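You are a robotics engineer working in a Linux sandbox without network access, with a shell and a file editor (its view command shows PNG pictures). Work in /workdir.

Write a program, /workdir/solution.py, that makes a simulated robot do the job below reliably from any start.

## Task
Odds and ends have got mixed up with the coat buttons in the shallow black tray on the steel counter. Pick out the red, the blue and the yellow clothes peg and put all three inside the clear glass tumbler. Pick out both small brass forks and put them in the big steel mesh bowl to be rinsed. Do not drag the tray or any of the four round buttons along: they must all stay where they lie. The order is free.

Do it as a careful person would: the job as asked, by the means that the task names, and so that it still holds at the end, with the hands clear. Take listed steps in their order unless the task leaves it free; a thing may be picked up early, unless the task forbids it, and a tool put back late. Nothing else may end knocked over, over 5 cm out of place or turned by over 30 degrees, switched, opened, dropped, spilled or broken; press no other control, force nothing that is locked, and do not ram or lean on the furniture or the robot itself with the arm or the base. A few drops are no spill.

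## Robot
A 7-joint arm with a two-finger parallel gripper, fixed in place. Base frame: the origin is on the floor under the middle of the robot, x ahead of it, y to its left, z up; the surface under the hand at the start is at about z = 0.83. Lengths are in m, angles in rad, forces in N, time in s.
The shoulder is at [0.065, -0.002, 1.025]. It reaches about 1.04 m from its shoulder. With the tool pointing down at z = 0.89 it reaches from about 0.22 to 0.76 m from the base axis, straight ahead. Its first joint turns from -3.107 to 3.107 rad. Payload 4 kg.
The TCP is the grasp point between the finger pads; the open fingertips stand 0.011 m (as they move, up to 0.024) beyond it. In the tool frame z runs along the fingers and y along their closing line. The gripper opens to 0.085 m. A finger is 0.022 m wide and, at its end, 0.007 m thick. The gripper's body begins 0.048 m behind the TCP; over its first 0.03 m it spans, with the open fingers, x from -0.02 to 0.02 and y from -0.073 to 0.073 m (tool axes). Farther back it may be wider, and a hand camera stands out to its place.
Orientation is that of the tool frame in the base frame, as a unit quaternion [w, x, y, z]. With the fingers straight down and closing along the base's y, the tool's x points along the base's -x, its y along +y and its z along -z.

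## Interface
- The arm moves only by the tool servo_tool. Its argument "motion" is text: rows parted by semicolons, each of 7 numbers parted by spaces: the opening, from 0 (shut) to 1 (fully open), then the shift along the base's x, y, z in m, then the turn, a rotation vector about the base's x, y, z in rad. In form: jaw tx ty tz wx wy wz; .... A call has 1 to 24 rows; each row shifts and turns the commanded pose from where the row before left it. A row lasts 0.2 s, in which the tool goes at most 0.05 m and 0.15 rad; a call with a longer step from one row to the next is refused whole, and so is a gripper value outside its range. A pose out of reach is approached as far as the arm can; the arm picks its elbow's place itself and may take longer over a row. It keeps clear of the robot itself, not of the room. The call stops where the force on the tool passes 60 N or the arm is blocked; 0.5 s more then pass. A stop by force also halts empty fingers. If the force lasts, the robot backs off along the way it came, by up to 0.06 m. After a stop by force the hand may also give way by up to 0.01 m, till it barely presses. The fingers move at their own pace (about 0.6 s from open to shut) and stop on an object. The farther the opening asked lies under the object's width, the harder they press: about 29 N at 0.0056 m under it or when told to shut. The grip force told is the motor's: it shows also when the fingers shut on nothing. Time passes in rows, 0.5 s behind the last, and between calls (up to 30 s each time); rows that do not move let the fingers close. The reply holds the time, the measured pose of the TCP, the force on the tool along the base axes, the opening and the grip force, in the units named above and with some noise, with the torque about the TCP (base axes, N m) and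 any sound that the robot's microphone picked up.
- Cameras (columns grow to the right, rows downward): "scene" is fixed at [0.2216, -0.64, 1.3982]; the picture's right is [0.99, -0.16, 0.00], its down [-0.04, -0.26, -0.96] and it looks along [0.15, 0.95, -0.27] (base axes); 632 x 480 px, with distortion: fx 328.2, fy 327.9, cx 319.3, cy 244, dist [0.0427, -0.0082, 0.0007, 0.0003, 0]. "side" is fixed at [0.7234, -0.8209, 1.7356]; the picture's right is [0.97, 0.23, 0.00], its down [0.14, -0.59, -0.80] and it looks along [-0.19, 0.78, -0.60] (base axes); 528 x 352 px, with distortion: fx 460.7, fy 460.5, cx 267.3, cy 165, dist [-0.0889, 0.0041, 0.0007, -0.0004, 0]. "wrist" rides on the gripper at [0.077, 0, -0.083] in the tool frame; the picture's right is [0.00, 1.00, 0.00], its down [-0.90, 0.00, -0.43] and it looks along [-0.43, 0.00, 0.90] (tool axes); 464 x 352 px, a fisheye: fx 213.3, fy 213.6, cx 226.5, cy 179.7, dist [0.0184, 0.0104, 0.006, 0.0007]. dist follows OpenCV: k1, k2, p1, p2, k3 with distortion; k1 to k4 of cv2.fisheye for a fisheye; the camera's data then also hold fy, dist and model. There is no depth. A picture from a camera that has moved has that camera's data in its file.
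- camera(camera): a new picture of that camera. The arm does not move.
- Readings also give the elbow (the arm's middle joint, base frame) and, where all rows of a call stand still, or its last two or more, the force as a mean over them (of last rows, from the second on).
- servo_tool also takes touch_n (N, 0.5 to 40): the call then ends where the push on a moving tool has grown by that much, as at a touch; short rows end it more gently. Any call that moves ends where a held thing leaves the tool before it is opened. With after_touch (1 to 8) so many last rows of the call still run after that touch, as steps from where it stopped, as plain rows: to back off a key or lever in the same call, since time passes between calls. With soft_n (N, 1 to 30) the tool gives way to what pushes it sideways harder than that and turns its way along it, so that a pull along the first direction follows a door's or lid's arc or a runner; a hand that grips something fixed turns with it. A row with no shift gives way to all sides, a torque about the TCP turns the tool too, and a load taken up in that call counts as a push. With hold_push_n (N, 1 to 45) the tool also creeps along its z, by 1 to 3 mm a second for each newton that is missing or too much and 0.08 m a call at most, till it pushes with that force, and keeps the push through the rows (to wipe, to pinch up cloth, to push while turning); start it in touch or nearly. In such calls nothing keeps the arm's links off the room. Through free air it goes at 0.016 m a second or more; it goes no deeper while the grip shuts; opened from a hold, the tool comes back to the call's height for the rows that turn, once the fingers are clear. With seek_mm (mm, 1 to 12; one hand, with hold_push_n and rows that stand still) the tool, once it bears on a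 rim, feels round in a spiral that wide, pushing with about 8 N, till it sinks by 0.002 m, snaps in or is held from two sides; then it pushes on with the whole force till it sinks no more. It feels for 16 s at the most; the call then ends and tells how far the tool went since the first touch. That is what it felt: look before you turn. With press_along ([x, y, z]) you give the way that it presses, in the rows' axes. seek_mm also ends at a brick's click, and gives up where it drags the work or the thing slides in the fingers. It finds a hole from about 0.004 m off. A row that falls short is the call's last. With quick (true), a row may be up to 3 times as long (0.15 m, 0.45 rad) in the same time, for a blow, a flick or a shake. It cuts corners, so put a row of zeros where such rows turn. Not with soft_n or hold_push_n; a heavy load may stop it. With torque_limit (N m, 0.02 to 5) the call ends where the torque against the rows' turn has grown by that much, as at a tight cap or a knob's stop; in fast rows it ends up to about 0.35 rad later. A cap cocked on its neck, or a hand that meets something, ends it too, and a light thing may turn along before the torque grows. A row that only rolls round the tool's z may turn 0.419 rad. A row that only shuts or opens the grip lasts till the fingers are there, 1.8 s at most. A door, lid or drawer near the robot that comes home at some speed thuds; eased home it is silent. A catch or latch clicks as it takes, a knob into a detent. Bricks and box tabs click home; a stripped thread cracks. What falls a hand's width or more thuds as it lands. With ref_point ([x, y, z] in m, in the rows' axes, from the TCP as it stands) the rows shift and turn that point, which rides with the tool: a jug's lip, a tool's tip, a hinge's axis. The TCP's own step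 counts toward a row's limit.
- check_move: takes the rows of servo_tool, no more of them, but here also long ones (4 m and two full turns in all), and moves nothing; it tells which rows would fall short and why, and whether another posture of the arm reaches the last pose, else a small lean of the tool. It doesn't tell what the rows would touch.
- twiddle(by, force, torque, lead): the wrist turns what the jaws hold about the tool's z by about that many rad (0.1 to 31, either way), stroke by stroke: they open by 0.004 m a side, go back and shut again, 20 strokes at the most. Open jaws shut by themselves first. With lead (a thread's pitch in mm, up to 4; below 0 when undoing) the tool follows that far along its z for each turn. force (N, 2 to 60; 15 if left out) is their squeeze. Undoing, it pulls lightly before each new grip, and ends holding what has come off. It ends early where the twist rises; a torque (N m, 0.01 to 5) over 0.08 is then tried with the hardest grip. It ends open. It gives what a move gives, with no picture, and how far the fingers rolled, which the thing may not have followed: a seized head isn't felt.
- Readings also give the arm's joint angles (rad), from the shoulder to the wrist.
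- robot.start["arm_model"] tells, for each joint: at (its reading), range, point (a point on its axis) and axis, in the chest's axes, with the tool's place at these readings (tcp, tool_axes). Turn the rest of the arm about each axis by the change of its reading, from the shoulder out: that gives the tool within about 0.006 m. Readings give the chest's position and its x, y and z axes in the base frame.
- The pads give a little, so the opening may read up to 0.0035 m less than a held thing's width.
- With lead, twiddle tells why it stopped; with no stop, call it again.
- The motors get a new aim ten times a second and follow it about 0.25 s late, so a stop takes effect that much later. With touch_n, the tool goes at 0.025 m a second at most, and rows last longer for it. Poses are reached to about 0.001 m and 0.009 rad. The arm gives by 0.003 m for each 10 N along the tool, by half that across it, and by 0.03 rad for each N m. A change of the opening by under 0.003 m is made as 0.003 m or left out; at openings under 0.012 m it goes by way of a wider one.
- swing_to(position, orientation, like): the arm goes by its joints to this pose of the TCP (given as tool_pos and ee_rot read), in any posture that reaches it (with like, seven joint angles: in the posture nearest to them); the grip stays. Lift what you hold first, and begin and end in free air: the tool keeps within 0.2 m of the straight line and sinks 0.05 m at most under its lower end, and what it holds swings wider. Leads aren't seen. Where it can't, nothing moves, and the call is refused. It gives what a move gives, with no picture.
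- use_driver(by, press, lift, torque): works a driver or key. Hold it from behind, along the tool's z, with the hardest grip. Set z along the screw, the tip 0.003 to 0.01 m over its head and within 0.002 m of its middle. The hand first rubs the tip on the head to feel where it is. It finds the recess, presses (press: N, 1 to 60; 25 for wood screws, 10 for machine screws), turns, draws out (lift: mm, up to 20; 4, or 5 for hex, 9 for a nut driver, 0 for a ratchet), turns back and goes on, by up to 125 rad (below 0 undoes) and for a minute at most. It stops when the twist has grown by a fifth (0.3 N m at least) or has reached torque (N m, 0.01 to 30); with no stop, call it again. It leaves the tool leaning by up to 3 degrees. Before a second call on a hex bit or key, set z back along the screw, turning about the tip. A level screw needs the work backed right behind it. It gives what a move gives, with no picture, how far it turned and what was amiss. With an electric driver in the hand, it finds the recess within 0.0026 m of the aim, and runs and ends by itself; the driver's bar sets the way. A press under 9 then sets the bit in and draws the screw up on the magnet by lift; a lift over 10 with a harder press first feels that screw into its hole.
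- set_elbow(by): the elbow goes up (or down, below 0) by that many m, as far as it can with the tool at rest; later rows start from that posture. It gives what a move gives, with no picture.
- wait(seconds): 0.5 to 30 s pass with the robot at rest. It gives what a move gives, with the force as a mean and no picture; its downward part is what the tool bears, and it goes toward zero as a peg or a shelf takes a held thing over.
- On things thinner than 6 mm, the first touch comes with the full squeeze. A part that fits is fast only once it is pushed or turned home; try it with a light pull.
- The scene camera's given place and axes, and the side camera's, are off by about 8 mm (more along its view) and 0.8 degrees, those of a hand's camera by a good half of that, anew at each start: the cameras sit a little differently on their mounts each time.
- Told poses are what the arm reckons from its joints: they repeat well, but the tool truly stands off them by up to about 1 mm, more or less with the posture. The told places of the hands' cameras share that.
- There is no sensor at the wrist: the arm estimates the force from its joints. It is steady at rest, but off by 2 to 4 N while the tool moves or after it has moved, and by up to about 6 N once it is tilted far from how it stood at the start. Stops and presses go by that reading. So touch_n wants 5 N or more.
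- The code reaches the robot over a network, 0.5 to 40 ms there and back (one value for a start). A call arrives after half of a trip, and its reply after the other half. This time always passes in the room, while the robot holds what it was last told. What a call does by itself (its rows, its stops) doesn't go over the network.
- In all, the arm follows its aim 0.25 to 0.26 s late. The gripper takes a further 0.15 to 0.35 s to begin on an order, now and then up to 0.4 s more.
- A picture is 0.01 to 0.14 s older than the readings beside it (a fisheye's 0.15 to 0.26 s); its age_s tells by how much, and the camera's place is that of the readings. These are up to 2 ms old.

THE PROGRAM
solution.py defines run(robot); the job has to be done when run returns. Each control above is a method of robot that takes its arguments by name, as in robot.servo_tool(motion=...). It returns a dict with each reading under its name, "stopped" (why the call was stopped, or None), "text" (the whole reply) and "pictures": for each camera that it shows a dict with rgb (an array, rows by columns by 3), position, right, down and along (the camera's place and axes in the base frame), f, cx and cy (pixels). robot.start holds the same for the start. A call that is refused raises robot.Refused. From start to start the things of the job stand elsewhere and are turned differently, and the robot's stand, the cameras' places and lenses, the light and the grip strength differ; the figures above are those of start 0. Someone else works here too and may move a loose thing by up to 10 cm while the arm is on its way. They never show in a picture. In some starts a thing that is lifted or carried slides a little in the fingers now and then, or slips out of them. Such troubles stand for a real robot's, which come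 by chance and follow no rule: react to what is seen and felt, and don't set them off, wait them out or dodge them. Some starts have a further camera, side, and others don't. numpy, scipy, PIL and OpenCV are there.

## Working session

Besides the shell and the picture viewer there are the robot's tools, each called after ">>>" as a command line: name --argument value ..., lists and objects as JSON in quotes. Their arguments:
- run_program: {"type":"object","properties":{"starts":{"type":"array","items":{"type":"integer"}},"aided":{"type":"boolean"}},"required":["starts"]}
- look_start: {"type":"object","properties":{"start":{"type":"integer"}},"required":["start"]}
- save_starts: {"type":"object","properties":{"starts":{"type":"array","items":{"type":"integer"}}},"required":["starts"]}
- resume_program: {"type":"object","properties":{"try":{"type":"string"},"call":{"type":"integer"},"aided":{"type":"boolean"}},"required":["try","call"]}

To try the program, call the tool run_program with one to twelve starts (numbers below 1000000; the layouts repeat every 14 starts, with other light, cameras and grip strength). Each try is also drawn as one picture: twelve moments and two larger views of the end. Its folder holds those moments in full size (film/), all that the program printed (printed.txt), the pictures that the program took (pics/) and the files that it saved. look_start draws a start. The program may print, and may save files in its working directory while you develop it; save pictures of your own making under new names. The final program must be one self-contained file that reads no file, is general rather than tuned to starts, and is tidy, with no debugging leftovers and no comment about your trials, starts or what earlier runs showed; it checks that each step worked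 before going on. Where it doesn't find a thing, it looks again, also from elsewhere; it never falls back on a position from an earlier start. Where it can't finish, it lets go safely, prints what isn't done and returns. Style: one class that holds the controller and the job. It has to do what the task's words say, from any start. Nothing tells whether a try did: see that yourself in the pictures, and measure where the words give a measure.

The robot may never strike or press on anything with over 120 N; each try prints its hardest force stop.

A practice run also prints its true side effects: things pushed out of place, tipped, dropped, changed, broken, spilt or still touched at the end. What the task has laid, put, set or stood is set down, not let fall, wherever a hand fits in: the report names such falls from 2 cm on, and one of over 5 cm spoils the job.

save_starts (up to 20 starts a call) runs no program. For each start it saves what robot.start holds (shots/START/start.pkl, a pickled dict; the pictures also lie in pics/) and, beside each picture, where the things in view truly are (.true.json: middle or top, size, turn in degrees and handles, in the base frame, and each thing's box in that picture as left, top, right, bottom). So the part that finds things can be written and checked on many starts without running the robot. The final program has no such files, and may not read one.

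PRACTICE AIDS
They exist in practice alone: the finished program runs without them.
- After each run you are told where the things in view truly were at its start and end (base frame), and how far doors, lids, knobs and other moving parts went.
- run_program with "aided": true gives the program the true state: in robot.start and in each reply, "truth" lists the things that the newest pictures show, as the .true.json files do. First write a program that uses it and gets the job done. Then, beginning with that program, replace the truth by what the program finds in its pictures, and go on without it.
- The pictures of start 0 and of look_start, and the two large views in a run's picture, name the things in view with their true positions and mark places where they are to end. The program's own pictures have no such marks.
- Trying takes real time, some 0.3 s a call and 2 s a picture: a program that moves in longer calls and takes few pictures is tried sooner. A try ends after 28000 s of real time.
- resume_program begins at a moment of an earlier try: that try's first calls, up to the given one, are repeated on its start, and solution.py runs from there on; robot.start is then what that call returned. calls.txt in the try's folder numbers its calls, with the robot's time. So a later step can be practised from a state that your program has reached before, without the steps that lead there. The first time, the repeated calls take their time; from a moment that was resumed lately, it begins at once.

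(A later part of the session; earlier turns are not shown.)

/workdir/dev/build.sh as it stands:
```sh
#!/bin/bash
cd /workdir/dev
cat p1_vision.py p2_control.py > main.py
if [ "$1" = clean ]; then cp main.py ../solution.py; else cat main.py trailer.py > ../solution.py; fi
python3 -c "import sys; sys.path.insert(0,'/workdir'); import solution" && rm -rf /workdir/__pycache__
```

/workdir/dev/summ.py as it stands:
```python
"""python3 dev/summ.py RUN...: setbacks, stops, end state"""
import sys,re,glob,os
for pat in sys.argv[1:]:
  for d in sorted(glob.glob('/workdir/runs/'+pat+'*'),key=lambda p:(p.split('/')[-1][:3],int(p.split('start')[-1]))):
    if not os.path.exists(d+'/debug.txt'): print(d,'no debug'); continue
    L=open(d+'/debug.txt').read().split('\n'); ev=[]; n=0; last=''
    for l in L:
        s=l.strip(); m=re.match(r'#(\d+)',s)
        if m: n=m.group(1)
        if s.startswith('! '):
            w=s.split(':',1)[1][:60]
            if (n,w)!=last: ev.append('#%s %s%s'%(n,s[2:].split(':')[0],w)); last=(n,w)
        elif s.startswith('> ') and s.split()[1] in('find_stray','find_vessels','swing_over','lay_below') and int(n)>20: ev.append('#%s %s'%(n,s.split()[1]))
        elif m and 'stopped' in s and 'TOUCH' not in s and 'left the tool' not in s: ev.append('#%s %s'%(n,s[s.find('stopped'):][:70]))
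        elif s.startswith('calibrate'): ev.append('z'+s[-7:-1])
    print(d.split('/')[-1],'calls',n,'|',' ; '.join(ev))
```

>>> run_program --starts '[51,52,53,54]'

```text
start 51: the program ran to its end; ended at 244 s after 176 calls; force stops 0; side effects: none; picture: runs/038_start51/film.png
truly, at the start (base frame, m): red clothes peg middle [0.404, -0.345, 0.839], turned -90.0 degrees; glass tumbler middle [0.517, -0.633, 0.885], turned -10.0 degrees; blue clothes peg middle [0.41, -0.441, 0.839], turned 0.0 degrees; yellow clothes peg middle [0.57, -0.346, 0.839], turned 0.0 degrees; brass fruit fork middle [0.575, -0.425, 0.836], turned -60.0 degrees; mesh rinsing bowl middle [0.465, -0.1, 0.893], turned -90.0 degrees; brass fruit fork middle [0.49, -0.385, 0.836], turned -90.0 degrees; grey coat button middle [0.375, -0.39, 0.837], turned -90.0 degrees; white coat button middle [0.455, -0.335, 0.837], turned -90.0 degrees; brown coat button middle [0.525, -0.435, 0.837], turned -90.0 degrees; green coat button middle [0.61, -0.385, 0.837], turned -90.0 degrees; red clothes peg one arm middle [0.416, -0.344, 0.839], turned to -0.0 degrees (shut 0.0, open 24.0); blue clothes peg one arm middle [0.409, -0.429, 0.839], turned to -0.0 degrees (shut 0.0, open 24.0); baking tray middle [0.49, -0.385, 0.842], turned 0.0 degrees
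truly, at the end (base frame, m): red clothes peg middle [0.53, -0.622, 0.871], turned -80.0 degrees; glass tumbler middle [0.517, -0.633, 0.885], turned -11.0 degrees; blue clothes peg middle [0.52, -0.616, 0.871], turned -43.0 degrees; yellow clothes peg middle [0.512, -0.639, 0.871], turned -7.0 degrees; brass fruit fork middle [0.485, -0.083, 0.837], turned -60.0 degrees; mesh rinsing bowl middle [0.465, -0.1, 0.893], turned -90.0 degrees; brass fruit fork middle [0.437, -0.094, 0.837], turned -90.0 degrees; grey coat button middle [0.375, -0.39, 0.837], turned -90.0 degrees; white coat button middle [0.455, -0.335, 0.837], turned -90.0 degrees; brown coat button middle [0.525, -0.435, 0.837], turned -90.0 degrees; green coat button middle [0.61, -0.385, 0.837], turned -90.0 degrees; blue clothes peg one arm middle [0.511, -0.624, 0.873], turned to -0.0 degrees (shut 0.0, open 24.0); yellow clothes peg one arm middle [0.502, -0.632, 0.872], turned to -0.0 degrees (shut 0.0, open 24.0); red clothes peg one arm middle [0.524, -0.632, 0.876], turned to -0.0 degrees (shut 0.0, open 24.0); dish soap block middle [0.49, -0.74, 0.848], turned -90.0 degrees; soap dish middle [0.49, -0.74, 0.838], turned -90.0 degrees
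truly, parts that move: red clothes peg one arm turns from 0 (shut) to 24 (open) degrees: -0 at the start, -0 to -0 on the way, -0 at the end; blue clothes peg one arm turns from 0 (shut) to 24 (open) degrees: -0 at the start, -0 to -0 on the way, -0 at the end; yellow clothes peg one arm turns from 0 (shut) to 24 (open) degrees: -0 at the start, -0 to -0 on the way, -0 at the end
Done.

start 52: the program ran to its end; ended at 240 s after 167 calls; force stops 0; side effects: none; picture: runs/038_start52/film.png
truly, at the start (base frame, m): red clothes peg middle [0.459, 0.112, 0.839], turned -45.0 degrees; glass tumbler middle [0.627, -0.096, 0.885], turned -7.0 degrees; blue clothes peg middle [0.531, 0.049, 0.839], turned 45.0 degrees; yellow clothes peg middle [0.577, 0.229, 0.839], turned 45.0 degrees; brass fruit fork middle [0.636, 0.177, 0.836], turned -15.0 degrees; mesh rinsing bowl middle [0.329, 0.329, 0.893], turned -45.0 degrees; brass fruit fork middle [0.548, 0.145, 0.836], turned -45.0 degrees; grey coat button middle [0.47, 0.06, 0.837], turned -45.0 degrees; white coat button middle [0.488, 0.156, 0.837], turned -45.0 degrees; brown coat button middle [0.608, 0.135, 0.837], turned -45.0 degrees; green coat button middle [0.633, 0.23, 0.837], turned -45.0 degrees; blue clothes peg one arm middle [0.522, 0.056, 0.839], turned to -0.0 degrees (shut 0.0, open 24.0); red clothes peg one arm middle [0.466, 0.122, 0.839], turned to -0.0 degrees (shut 0.0, open 24.0)
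truly, at the end (base frame, m): red clothes peg middle [0.632, -0.084, 0.871], turned -126.0 degrees; glass tumbler middle [0.626, -0.096, 0.885], turned -7.0 degrees; blue clothes peg middle [0.622, -0.081, 0.871], turned 6.0 degrees; yellow clothes peg middle [0.632, -0.106, 0.871], turned 159.0 degrees; brass fruit fork middle [0.318, 0.306, 0.837], turned -15.0 degrees; mesh rinsing bowl middle [0.329, 0.329, 0.893], turned -45.0 degrees; brass fruit fork middle [0.343, 0.35, 0.837], turned -44.0 degrees; grey coat button middle [0.47, 0.06, 0.837], turned -45.0 degrees; white coat button middle [0.488, 0.156, 0.837], turned -45.0 degrees; brown coat button middle [0.608, 0.135, 0.837], turned -45.0 degrees; green coat button middle [0.633, 0.23, 0.837], turned -45.0 degrees; yellow clothes peg one arm middle [0.62, -0.109, 0.872], turned to -0.0 degrees (shut 0.0, open 24.0); blue clothes peg one arm middle [0.623, -0.093, 0.872], turned to -0.0 degrees (shut 0.0, open 24.0); red clothes peg one arm middle [0.641, -0.091, 0.873], turned to -0.0 degrees (shut 0.0, open 24.0); pink scouring wad middle [0.752, -0.231, 0.858]; dish soap block middle [0.799, -0.106, 0.848], turned -45.0 degrees
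truly, parts that move: blue clothes peg one arm turns from 0 (shut) to 24 (open) degrees: -0 at the start, -0 to -0 on the way, -0 at the end; red clothes peg one arm turns from 0 (shut) to 24 (open) degrees: -0 at the start, -0 to -0 on the way, -0 at the end; yellow clothes peg one arm turns from 0 (shut) to 24 (open) degrees: -0 at the start, -0 to -0 on the way, -0 at the end
Done.

start 53: the program ran to its end; ended at 225 s after 160 calls; force stops 0; side effects: none; picture: runs/038_start53/film.png
truly, at the start (base frame, m): red clothes peg middle [0.494, 0.077, 0.839], turned -45.0 degrees; glass tumbler middle [0.697, -0.053, 0.885], turned -161.0 degrees; blue clothes peg middle [0.567, 0.013, 0.839], turned 45.0 degrees; yellow clothes peg middle [0.613, 0.194, 0.839], turned 45.0 degrees; brass fruit fork middle [0.672, 0.142, 0.836], turned -15.0 degrees; mesh rinsing bowl middle [0.364, 0.294, 0.893], turned -45.0 degrees; brass fruit fork middle [0.583, 0.11, 0.836], turned -45.0 degrees; grey coat button middle [0.506, 0.025, 0.837], turned -45.0 degrees; white coat button middle [0.523, 0.12, 0.837], turned -45.0 degrees; brown coat button middle [0.643, 0.099, 0.837], turned -45.0 degrees; green coat button middle [0.668, 0.195, 0.837], turned -45.0 degrees; red clothes peg one arm middle [0.502, 0.087, 0.839], turned to -0.0 degrees (shut 0.0, open 24.0); blue clothes peg one arm middle [0.557, 0.021, 0.839], turned to -0.0 degrees (shut 0.0, open 24.0); baking tray middle [0.583, 0.11, 0.842], turned 45.0 degrees; yellow clothes peg one arm middle [0.603, 0.201, 0.839], turned to -0.0 degrees (shut 0.0, open 24.0); small brown pot lid middle [0.53, 0.474, 1.072], turned -45.0 degrees
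truly, at the end (base frame, m): red clothes peg middle [0.706, -0.063, 0.871], turned -31.0 degrees; glass tumbler middle [0.697, -0.053, 0.885], turned -161.0 degrees; blue clothes peg middle [0.697, -0.038, 0.871], turned -8.0 degrees; yellow clothes peg middle [0.684, -0.045, 0.871], turned -6.0 degrees; brass fruit fork middle [0.352, 0.27, 0.837], turned -14.0 degrees; mesh rinsing bowl middle [0.364, 0.294, 0.893], turned -45.0 degrees; brass fruit fork middle [0.378, 0.316, 0.837], turned -45.0 degrees; grey coat button middle [0.506, 0.025, 0.837], turned -45.0 degrees; white coat button middle [0.523, 0.12, 0.837], turned -45.0 degrees; brown coat button middle [0.643, 0.099, 0.837], turned -45.0 degrees; green coat button middle [0.668, 0.195, 0.837], turned -45.0 degrees; yellow clothes peg one arm middle [0.69, -0.056, 0.872], turned to -0.0 degrees (shut 0.0, open 24.0); red clothes peg one arm middle [0.694, -0.067, 0.872], turned to -0.0 degrees (shut 0.0, open 24.0); blue clothes peg one arm middle [0.701, -0.049, 0.872], turned to -0.0 degrees (shut 0.0, open 24.0); baking tray middle [0.583, 0.11, 0.842], turned 45.0 degrees; dish soap block middle [0.834, -0.141, 0.848], turned -45.0 degrees
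truly, parts that move: red clothes peg one arm turns from 0 (shut) to 24 (open) degrees: -0 at the start, -0 to -0 on the way, -0 at the end; blue clothes peg one arm turns from 0 (shut) to 24 (open) degrees: -0 at the start, -0 to -0 on the way, -0 at the end; yellow clothes peg one arm turns from 0 (shut) to 24 (open) degrees: -0 at the start, -0 to -0 on the way, -0 at the end
Setback: the fingers did not get hold of it
Done.

start 54: the program ran to its end; ended at 232 s after 165 calls; force stops 0; side effects: none; picture: runs/038_start54/film.png
truly, at the start (base frame, m): red clothes peg middle [0.494, 0.077, 0.839], turned -45.0 degrees; glass tumbler middle [0.721, -0.081, 0.885], turned -24.0 degrees; blue clothes peg middle [0.567, 0.013, 0.839], turned 45.0 degrees; yellow clothes peg middle [0.613, 0.194, 0.839], turned 45.0 degrees; brass fruit fork middle [0.672, 0.142, 0.836], turned -15.0 degrees; mesh rinsing bowl middle [0.364, 0.294, 0.893], turned -45.0 degrees; brass fruit fork middle [0.583, 0.11, 0.836], turned -45.0 degrees; grey coat button middle [0.506, 0.025, 0.837], turned -45.0 degrees; white coat button middle [0.523, 0.12, 0.837], turned -45.0 degrees; brown coat button middle [0.643, 0.099, 0.837], turned -45.0 degrees; green coat button middle [0.668, 0.195, 0.837], turned -45.0 degrees; small brown pot lid middle [0.53, 0.474, 1.072], turned -45.0 degrees; small brown pot middle [0.53, 0.474, 1.006], turned -45.0 degrees; steel plate middle [0.53, 0.474, 0.961], turned -45.0 degrees; chilli flakes jar middle [0.668, 0.414, 1.182], turned -65.0 degrees; vacuum flask cap middle [0.7, 0.361, 1.075], turned -45.0 degrees
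truly, at the end (base frame, m): red clothes peg middle [0.717, -0.066, 0.871], turned 141.0 degrees; glass tumbler middle [0.721, -0.081, 0.885], turned -24.0 degrees; blue clothes peg middle [0.731, -0.086, 0.871], turned 139.0 degrees; yellow clothes peg middle [0.727, -0.075, 0.871], turned -175.0 degrees; brass fruit fork middle [0.353, 0.273, 0.837], turned -15.0 degrees; mesh rinsing bowl middle [0.364, 0.294, 0.893], turned -45.0 degrees; brass fruit fork middle [0.378, 0.313, 0.837], turned -45.0 degrees; grey coat button middle [0.506, 0.025, 0.837], turned -45.0 degrees; white coat button middle [0.523, 0.12, 0.837], turned -45.0 degrees; brown coat button middle [0.643, 0.099, 0.837], turned -45.0 degrees; green coat button middle [0.668, 0.195, 0.837], turned -45.0 degrees; red clothes peg one arm middle [0.707, -0.073, 0.872], turned to -0.0 degrees (shut 0.0, open 24.0); yellow clothes peg one arm middle [0.716, -0.081, 0.872], turned to -0.0 degrees (shut 0.0, open 24.0); blue clothes peg one arm middle [0.721, -0.092, 0.872], turned to -0.0 degrees (shut 0.0, open 24.0); dish soap block middle [0.834, -0.141, 0.848], turned -45.0 degrees; soap dish middle [0.834, -0.141, 0.838], turned -45.0 degrees
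truly, parts that move: red clothes peg one arm turns from 0 (shut) to 24 (open) degrees: -0 at the start, -0 to -0 on the way, -0 at the end; blue clothes peg one arm turns from 0 (shut) to 24 (open) degrees: -0 at the start, -0 to -0 on the way, -0 at the end; yellow clothes peg one arm turns from 0 (shut) to 24 (open) degrees: -0 at the start, -0 to -0 on the way, -0 at the end
Done.
```

```bash
cd /workdir && python3 dev/summ.py 038; grep -n -B22 "did not get hold" runs/038_start53/debug.txt | cut -c1-220 | head -60
```

```text
038_start51 calls 176 | z0.8290 ; #166 swing_over
038_start52 calls 167 | z0.8297 ; #72 swing_over ; #158 swing_over
038_start53 calls 160 | z0.8301 ; #72 swing_over ; #127 pick Setback('the fingers did not get hold of it')
038_start54 calls 165 | z0.8288 ; #76 swing_over
305-  find_things view121 brass -> (brass([0.3796 0.3110 0.8361] -44 L102 W11))
306-  find_things view121 blue -> ()
307-  find_things view121 yellow -> ()
308-  find_things view121 red -> (red([0.4978 0.0801 0.8396] -44 L73 W25))
309-> glass_peg  red([0.4978 0.0801 0.8396] -44 L73 W25)
310-  > pick  red([0.4978 0.0801 0.8396] -44 L73 W25) top_grasps
311-    > hover_over  red([0.4978 0.0801 0.8396] -44 L73 W25) top_grasps
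312-      > approach  (P([0.4848 0.0925 0.8591] -44 0) ..9) 0.0500
313-        #123 servo16 t174.7 [0.4849, 0.0936, 0.9089] F[-1.7, -2.1, -1.6] w0.0283 g0 q[0.2, 0.4, 0.0, 1.8, -0.0, 0.9, -0.9] 
314-      < P([0.4848 0.0925 0.8591] -44 0)
315-      #124 look
316-      find_things view124 red -> (red([0.4978 0.0819 0.8396] -44 L78 W26))
317-    < (red([0.4978 0.0819 0.8396] -44 L78 W26), G(P([0.4849 0.0944 0.8591] -44 0) roll0 o26))
318-    > close_on  G(P([0.4849 0.0944 0.8591] -44 0) roll0 o26)
319-      > feel_for  P([0.4849 0.0944 0.8609] -44 0)
320-        > lower  P([0.4849 0.0944 0.8609] -44 0) 0.0100
321-          #125 servo17 t179.4 [0.4849, 0.0939, 0.8581] F[-1.4, -1.0, 0.1] w0.0253 g0 q[0.2, 0.5, 0.0, 1.8, -0.0, 0.8, -0.9] stopped in row 15: TOUCH
322-        < -0.0028
323-      < -0.0028
324-      #126 servo2 t180.3 [0.4849, 0.0934, 0.8593] F[-1.0, -1.0, -0.8] w0.0256 g0 q[0.2, 0.5, 0.0, 1.8, -0.0, 0.8, -0.9] 
325-      #127 servo1 t181.4 [0.4849, 0.0934, 0.8593] F[-1.0, -1.0, -0.8] w0.0000 g28 q[0.2, 0.5, 0.0, 1.8, -0.0, 0.8, -0.9] 
326-    < False
327:  ! pick: Setback('the fingers did not get hold of it')
328:! glass_peg: Setback('the fingers did not get hold of it')
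```

View /workdir/runs/038_start53/film.png

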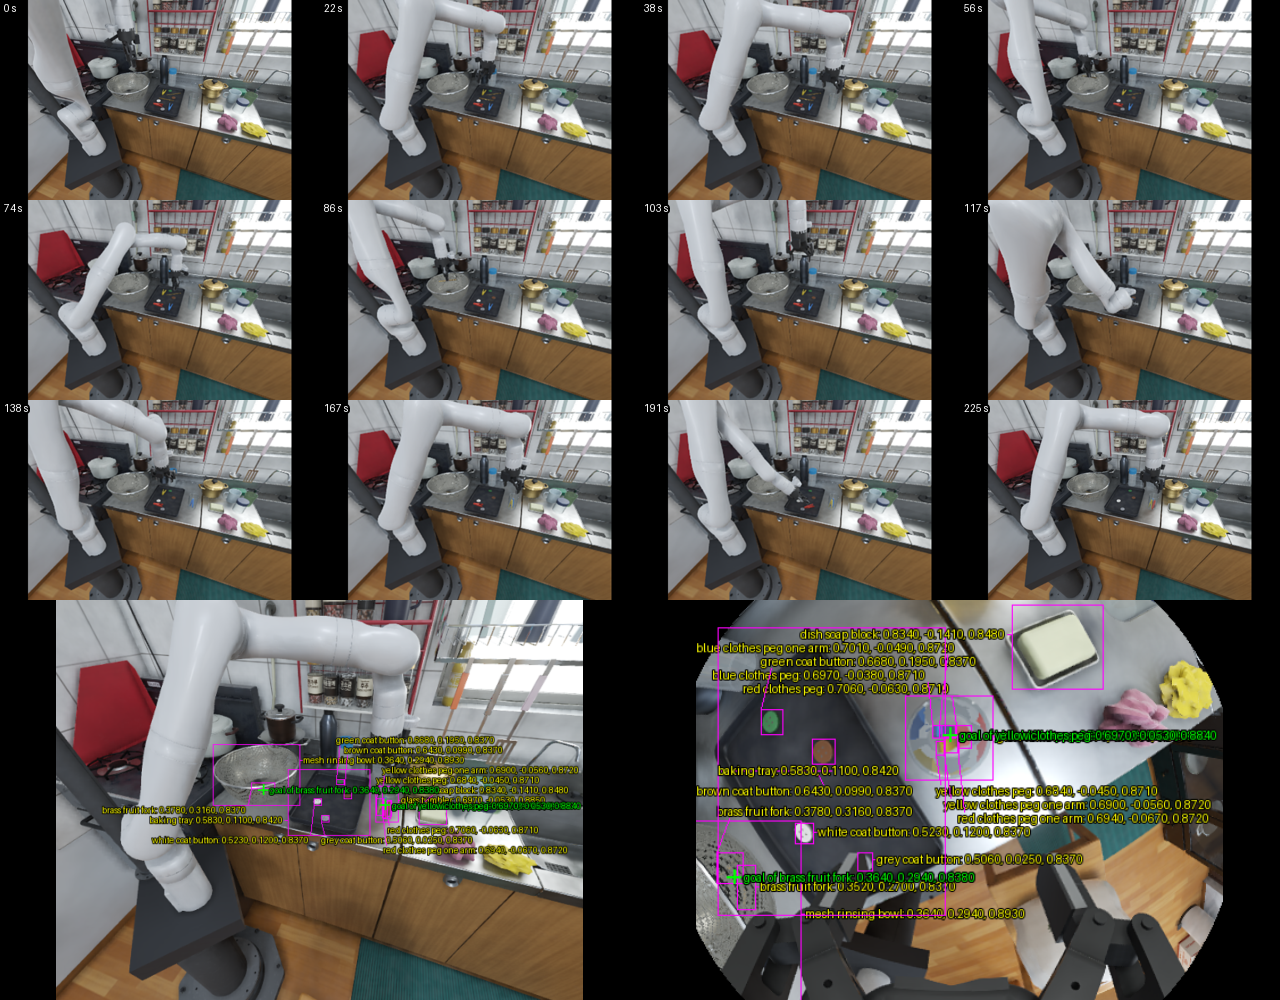

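```bash
cd /workdir && sed -n 329,352p runs/038_start53/debug.txt | cut -c1-200
```

```text
> let_go 
  > release 
    #128 servo1 t182.7 [0.4849, 0.0934, 0.8593] F[-1.0, -1.0, -0.7] w0.0260 g0 q[0.2, 0.5, 0.0, 1.8, -0.0, 0.8, -0.9] 
    #129 servo5 t184.3 [0.4849, 0.0937, 0.9093] F[-1.2, -0.6, -1.3] w0.0260 g0 q[0.2, 0.4, 0.1, 1.8, -0.0, 0.9, -1.0] 
> inspect_tray  0.0000
  > approach  (P([0.5388 0.0636 1.0424] 45 25) ..18)
    #131 servo16 t188.0 [0.5391, 0.0636, 1.0427] F[-0.8, -0.1, -2.5] w0.0851 g0 q[-0.4, 0.2, -0.4, 1.7, -0.3, 0.9, 1.0] 
  < P([0.5388 0.0636 1.0424] 45 25)
  #132 look
  fit_tray  -> (tray([0.5835 0.1090 0.8301] 46 L320 W240), 0.6278)
  find_things view132 brass -> (brass([0.3797 0.3107 0.8361] -44 L103 W11))
  find_things view132 blue -> ()
  find_things view132 yellow -> ()
  find_things view132 red -> (red([0.5588 0.0245 0.8396] -7 L72 W25))
> glass_peg  red([0.5588 0.0245 0.8396] -7 L72 W25)
  > pick  red([0.5588 0.0245 0.8396] -7 L72 W25) nose_grasps
    > hover_over  red([0.5588 0.0245 0.8396] -7 L72 W25) nose_grasps
      > approach  (P([0.5292 0.0281 0.8603] -7 42)) 0.0500
        #135 servo11 t191.4 [0.5287, 0.0275, 0.9113] F[-0.5, -0.4, -2.8] w0.0276 g0 q[0.6, 0.3, 0.5, 2.4, -0.1, -0.3, -0.2] 
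      < P([0.5292 0.0281 0.8603] -7 42)
      #136 look
      find_things view136 red -> (red([0.5582 0.0255 0.8396] -7 L77 W26))
    < (red([0.5582 0.0255 0.8396] -7 L77 W26), G(P([0.5285 0.0293 0.8603] -7 42) roll-0 o28))
    > close_on  G(P([0.5285 0.0293 0.8603] -7 42) roll-0 o28)
```

```bash
cd /workdir && sed -n 330,580p dev/p1_vision.py
```

```text
        candidates = best + moves * step
        values = score(candidates)
        best = candidates[np.argmax(values)]
        if step[0] <= least:
            return best, values.max()
        step = step / 2


# ---------------------------------------------------------------- the tray and what lies about

def tray_candidates(views, counter):
    """Places of dark patches of the tray's size with its colours inside, best first."""
    step = 0.005
    points = square_grid(np.array([0.1, 0.0, counter + TRAY_FLOOR]), 0.95, step)
    radius = gap(square_grid(np.zeros(3), 0.24, step), np.zeros(3))
    inner, ring = radius < TRAY_HALF[1], np.abs(radius - TRAY_HALF[0] - 0.04) < 0.02
    score = np.zeros(points.shape[:2], np.float32)
    for view in views:
        rgb, seen = rectify(view, points)
        dark = (seen & (rgb.max(-1) < 0.38)).astype(np.float32)
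        on_dark = seen & (cv2.blur(dark, (15, 15)) > 0.45)
        colours = sum(cv2.dilate((coloured(rgb, colour, 0.8) & on_dark).astype(np.uint8), disc(22))
                      for colour in COLOURS)
        fill, border = (cv2.filter2D(image, -1, (mask / mask.sum()).astype(np.float32))
                        for image, mask in ((dark, inner), (seen - dark, ring)))
        score += (fill * border * (colours + 1) / (len(COLOURS) + 1)) ** 2
    return [points[top] for top in peaks(score, 30, 3) if score[top] > 0.02]


def fit_tray(views, centre, counter):
    """The tray near centre, by its rim in views from above, and how well that rim shows."""
    along = np.linspace(-0.85, 0.85, 16)[:, None]
    sides = [(normal * TRAY_HALF + along * normal[::-1] * TRAY_HALF, np.tile(normal, (len(along), 1)))
             for normal in np.array([(1, 0), (0, 1), (-1, 0), (0, -1)])]
    rim, normals = (np.concatenate(part) @ [1, 1j] for part in zip(*sides))
    images = [np.dstack([np.log(cv2.GaussianBlur(view["rgb"].max(-1), (0, 0), 1.0) + 0.03), view["seen"]])
              for view in views]

    def contrast(candidates, reach):
        middles, turns = (candidates[:, :2] @ [1, 1j])[:, None], np.exp(1j * candidates[:, 2:])
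        flat = middles + np.stack([rim + reach * normals, rim - reach * normals])[:, None] * turns
        points = np.stack([flat.real, flat.imag, np.full(flat.shape, counter + TRAY_RIM)], -1)
        steps = []
        for view, image in zip(views, images):
            outer, inner = (sample(image, pixels) for pixels in project(view, points))
            steps.append(np.tanh(outer[..., 0] - inner[..., 0]) * outer[..., 1] * inner[..., 1])
        return np.mean(steps, axis=(0, 2))

    places = square_grid(centre, 0.12, 0.012).reshape(-1, 3)
    rough = np.concatenate([at_height(places, heading) for heading in np.radians(np.arange(0, 180, 6))])
    fits = []
    for best in rough[np.argsort(-contrast(rough, 0.012))[:6]]:
        for reach in (0.008, 0.003):
            best, quality = climb(lambda poses: contrast(poses, reach), best, [0.003, 0.003, 0.02], 0.001)
        fits.append((best, quality))
    best, quality = max(fits, key=lambda fit: fit[1])
    inwards = best[2] if ahead(best[2])[:2] @ best[:2] > 0 else best[2] + np.pi
    return Thing("tray", at_height(best, counter), wrap(inwards), *(2 * TRAY_HALF)), quality


def find_buttons(view, tray, counter, others=()):
    """The round light things on the dark tray that touch nothing but the other things given."""
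    step = 0.001
    points = square_grid(at_height(tray.place, counter + TRAY_FLOOR + BUTTON_SEEN), 0.2, step)
    rgb, seen = rectify(view, points)
    value = cv2.GaussianBlur(rgb.max(-1), (0, 0), 1.0)
    lighter = cv2.morphologyEx(value, cv2.MORPH_TOPHAT, disc(22))
    for other in others:
        covered = outside(other, points) < 0.002
        value[covered] -= lighter[covered]
        lighter[covered] = 0
    solid = cv2.morphologyEx(cv2.morphologyEx(lighter, cv2.MORPH_CLOSE, disc(3)), cv2.MORPH_OPEN, disc(10))
    found = []
    for core in blobs(solid > 0.08, 0, 300):
        middle = points[core].mean(0)
        for _ in range(3):
            distance = gap(points, middle)
            near, around = distance < BUTTON_RADIUS + 0.005, np.abs(distance - BUTTON_RADIUS - 0.006) < 0.001
            ground, top = np.median(value[around]), np.median(value[distance < 0.012])
            weight = np.clip((value[near] - ground) / max(top - ground, 0.01) * 4 - 1, 0, 1)
            weight[distance[near] < 0.01] = 1
            middle = weight @ points[near] / weight.sum()
        radius = step * np.sqrt(weight.sum() / np.pi)
        if (top > ground + 0.08 and abs(radius - BUTTON_RADIUS - 0.001) < 0.0025 and seen[near].all()
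                and np.percentile(value[around], 97) < (top + ground) / 2 and outside(tray, middle) < -0.01):
            found.append(Thing("button", middle - (BUTTON_SEEN - BUTTON_THICK / 2) * UP, 0.0, 2 * radius, 2 * radius))
    return found


def calibrate(views, tray, counter):
    """Mount error of the hand camera and height of the counter, from views of the buttons."""
    marks, sightings = [], []
    for number, view in enumerate(views):
        for button in find_buttons(view, tray, counter):
            button = at_height(button.place, counter + TRAY_FLOOR + BUTTON_SEEN)
            if not any(gap(button, mark) < 0.025 for mark in marks):
                marks.append(button)
            sightings.append((number, int(np.argmin(gap(marks, button))), project(view, button)))
    if len(sightings) < 2 * len(marks) + 2:
        raise Setback("too few of the buttons were seen")
    spreads = np.array([0.005] * 3 + [0.008] * 3 + [0.002] + [0.0004] * 3 * len(views))

    def misfit(x):
        mount, rise, arm_errors, places = np.split(x, [6, 7, len(spreads)])
        places = at_height(places.reshape(-1, 2), counter + rise[0] + TRAY_FLOOR + BUTTON_SEEN)
        errors = [project(remounted(views[number], mount), places[mark] + arm_errors.reshape(-1, 3)[number]) - pixel
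                  for number, mark, pixel in sightings]
        return np.concatenate([np.ravel(errors) / 0.35, x[:len(spreads)] / spreads])

    start = np.concatenate([0 * spreads, np.array(marks)[:, :2].ravel()])
    fit = least_squares(misfit, start, loss="soft_l1", f_scale=1.5, x_scale=0.01)
    return fit.x[:6], counter + fit.x[6]


def outline_of(kind, points):
    """A thing's middle, heading, length and width from the points that it covers."""
    middle = points.mean(0)
    axis = np.linalg.eigh(np.cov((points - middle)[:, :2].T))[1][:, 1]
    heading = np.arctan2(axis[1], axis[0])
    along, across = (points - middle) @ ahead(heading), (points - middle) @ left_of(heading)
    first, last = np.percentile(along, [0.3, 99.7])
    ends = across[along < 0.7 * first + 0.3 * last], across[along > 0.3 * first + 0.7 * last]
    place, width = middle + ahead(heading) * (first + last) / 2, np.ptp(np.percentile(across, [1, 99]))
    backwards = ahead(heading) @ place < 0 if width < FLAT_WIDTH else ends[0].std() > ends[1].std()
    return Thing(kind, place, wrap(heading + np.pi * backwards), last - first, width)


def strips(points, width, least):
    """Splits points into straight strips, for thin things that touch or cross."""
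    found = []
    while len(points) >= least:
        best = np.zeros(len(points), bool)
        for heading in np.radians(np.arange(0, 180, 2)):
            across = points @ left_of(heading)
            ordered = np.sort(across)
            start = ordered[np.argmax(np.searchsorted(ordered, ordered + width) - np.arange(len(ordered)))]
            inside = (across >= start) & (across <= start + width)
            if inside.sum() > best.sum():
                best = inside
        if best.sum() < least:
            break
        found.append(points[best])
        points = points[~best]
    return found


def find_things(view, kind, centre, half, floor, strictness=1.0):
    """Pegs of one colour, or forks, that lie on a level floor within half of centre."""
    points = square_grid(at_height(centre, floor + THICKNESS[kind] / 2), half, 0.001)
    rgb, seen = rectify(view, points)
    found = []
    for blob in blobs(coloured(rgb, kind, strictness) & seen, 2, 300):
        if blob.sum() > 3500:
            continue
        if kind == "brass":
            whole = outline_of(kind, points[blob])
            parts = [points[blob]] if whole.width < 0.018 else strips(points[blob], 0.012, 450)
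            things = [outline_of(kind, part) for part in parts]
            found += [thing for thing in things if 0.095 < thing.length < 0.175]
        else:
            thing = outline_of(kind, points[blob])
            if 0.055 < thing.length < 0.095 and 0.008 < thing.width < 0.045:
                found.append(thing)
    return found


def seen_length(view, kind, nose, way, across, slack):
    """How far along way from nose the view shows both arms of a peg."""
    lengths, widths = np.arange(0.03, 0.11, 0.0005), np.linspace(-0.02, 0.02, 80)
    points = nose + lengths[:, None, None] * way + widths[:, None] * across
    mask = coloured(rectify(view, points)[0], kind, 0.6, slack)
    both = mask[:, widths < 0].any(1) & mask[:, widths > 0].any(1)
    return lengths[np.argmax(np.cumsum(both - 0.5))]


# ---------------------------------------------------------------- the tumbler and the bowl

def edge_field(view):
    """Per pixel the doubled direction of the local edge, of length 1 where it stands out of the grain."""
    grey = cv2.GaussianBlur(np.sqrt(view["rgb"].mean(-1) + 0.02), (0, 0), 0.7)
    dx, dy = cv2.Scharr(grey, -1, 1, 0), cv2.Scharr(grey, -1, 0, 1)
    xx, xy, yy = (cv2.GaussianBlur(term, (0, 0), 1.3) for term in (dx * dx, dx * dy, dy * dy))
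    seen = cv2.erode(view["seen"], disc(3))
    grain = np.percentile((xx + yy)[seen > 0], 30)
    return np.dstack([xx - yy, 2 * xy]) * (seen / (xx + yy + 0.5 * grain))[..., None].astype(np.float32)


def line_support(view, field, points, tangents):
    """For each row of points, how well edges in the picture run along the tangents there."""
    pixels = project(view, points)
    run = (project(view, points + 1e-4 * tangents) - pixels) @ [1, 1j]
    expected = -(run / (np.abs(run) + 1e-12)) ** 2
    edge = sample(field, pixels) @ [1, 1j]
    agreement = (edge * expected.conj()).real / (np.abs(edge) + 1e-6)
    return (np.abs(edge) * (np.maximum(agreement, 0) ** 24 - 0.08)).mean(1)


def ring_support(view, field, centres, radius, z, count):
    angles = np.linspace(0, 2 * np.pi, count, endpoint=False)
    spokes = np.array([ahead(angle) for angle in angles])
    return line_support(view, field, np.c_[centres[:, :2], np.full(len(centres), z)][:, None] + radius * spokes,
                        np.cross(UP, spokes))


def glass_support(view, field, centres, counter):
    """How well the outline of a tumbler standing at each of the centres shows in the view."""
    rim = ring_support(view, field, centres, GLASS_RADIUS, counter + GLASS_RIM, 56)
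    foot = ring_support(view, field, centres, GLASS_FOOT_RADIUS, counter + 0.003, 24)
    feet = np.c_[centres[:, :2], np.full(len(centres), counter)]
    towards = (view["position"] - feet)[:, :2] @ [1, 1j]
    flare = (GLASS_RADIUS - GLASS_FOOT_RADIUS) / GLASS_RIM
    graze = (GLASS_FOOT_RADIUS + flare * (view["position"][2] - counter)) / (np.abs(towards) + 1e-6)
    heights = np.linspace(0.01, GLASS_RIM - 0.01, 16)[:, None]
    sides = 0
    for sign in (1, -1):
        angle = np.angle(towards) + sign * np.arccos(np.minimum(graze, 1))
        spoke = np.c_[np.cos(angle), np.sin(angle), np.zeros(len(angle))][:, None]
        wall = UP + flare * spoke
        sides = sides + line_support(view, field, feet[:, None] + GLASS_FOOT_RADIUS * spoke + heights * wall, wall) / 2
    share = 0.3 * np.clip(2 * (1 - graze), 0, 1)
    return (1 - share) * (0.6 * rim + 0.4 * foot) + share * sides


def bowl_support(view, field, centres, counter):
    return ring_support(view, field, centres, BOWL_RADIUS, counter + BOWL_RIM, 90)


def find_round(views, support, places, counter, count=1, allowed=True):
    """The best of a grid of places by their support in the views, refined: (place, score)."""
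    fields = [edge_field(view) for view in views]

    def score(centres):
        return np.concatenate([
            np.mean([support(view, field, part, counter) for view, field in zip(views, fields)], axis=0)
            for part in np.array_split(centres, len(centres) // 5000 + 1)])

    scores = np.full(places.shape[:2], -1, np.float32)
    allowed = np.broadcast_to(allowed, scores.shape)
    scores[allowed] = score(places[allowed])
    fits = [climb(score, places[top][:2], [0.002] * 2, 0.0005) for top in peaks(scores, 6, count + 3)]
    return [(at_height(place, counter), value) for place, value in sorted(fits, key=lambda fit: -fit[1])[:count]]


def pegs_within(view, glass):
    """For each peg that a view from above shows in the tumbler, the points it covers, from the axis."""
    points = square_grid(glass + 0.06 * UP, 0.025, 0.001)
    rgb, seen = rectify(view, points)
    masks = {kind: coloured(rgb, kind, 0.8) & seen & (gap(points, glass) < 0.023) for kind in PEGS}
    return {kind: points[mask] - glass for kind, mask in masks.items() if mask.sum() > 40}
```

```bash
cd /workdir && cp dev/p1_vision.py dev/p1_v38.bak && cp dev/p2_control.py dev/p2_v38.bak && dev/build.sh clean && tail -5 solution.py && wc solution.py && grep -n -i -E "open\(|pickle|debug|truth|trial|start [0-9]" solution.py; awk 'length>120' solution.py | wc -l
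```

```text
        print(f"Not done: {'; '.join(left)}." if left else "Done.")


def run(robot):
    Sorter(robot).work()
 1208  7132 59066 solution.py
0
```

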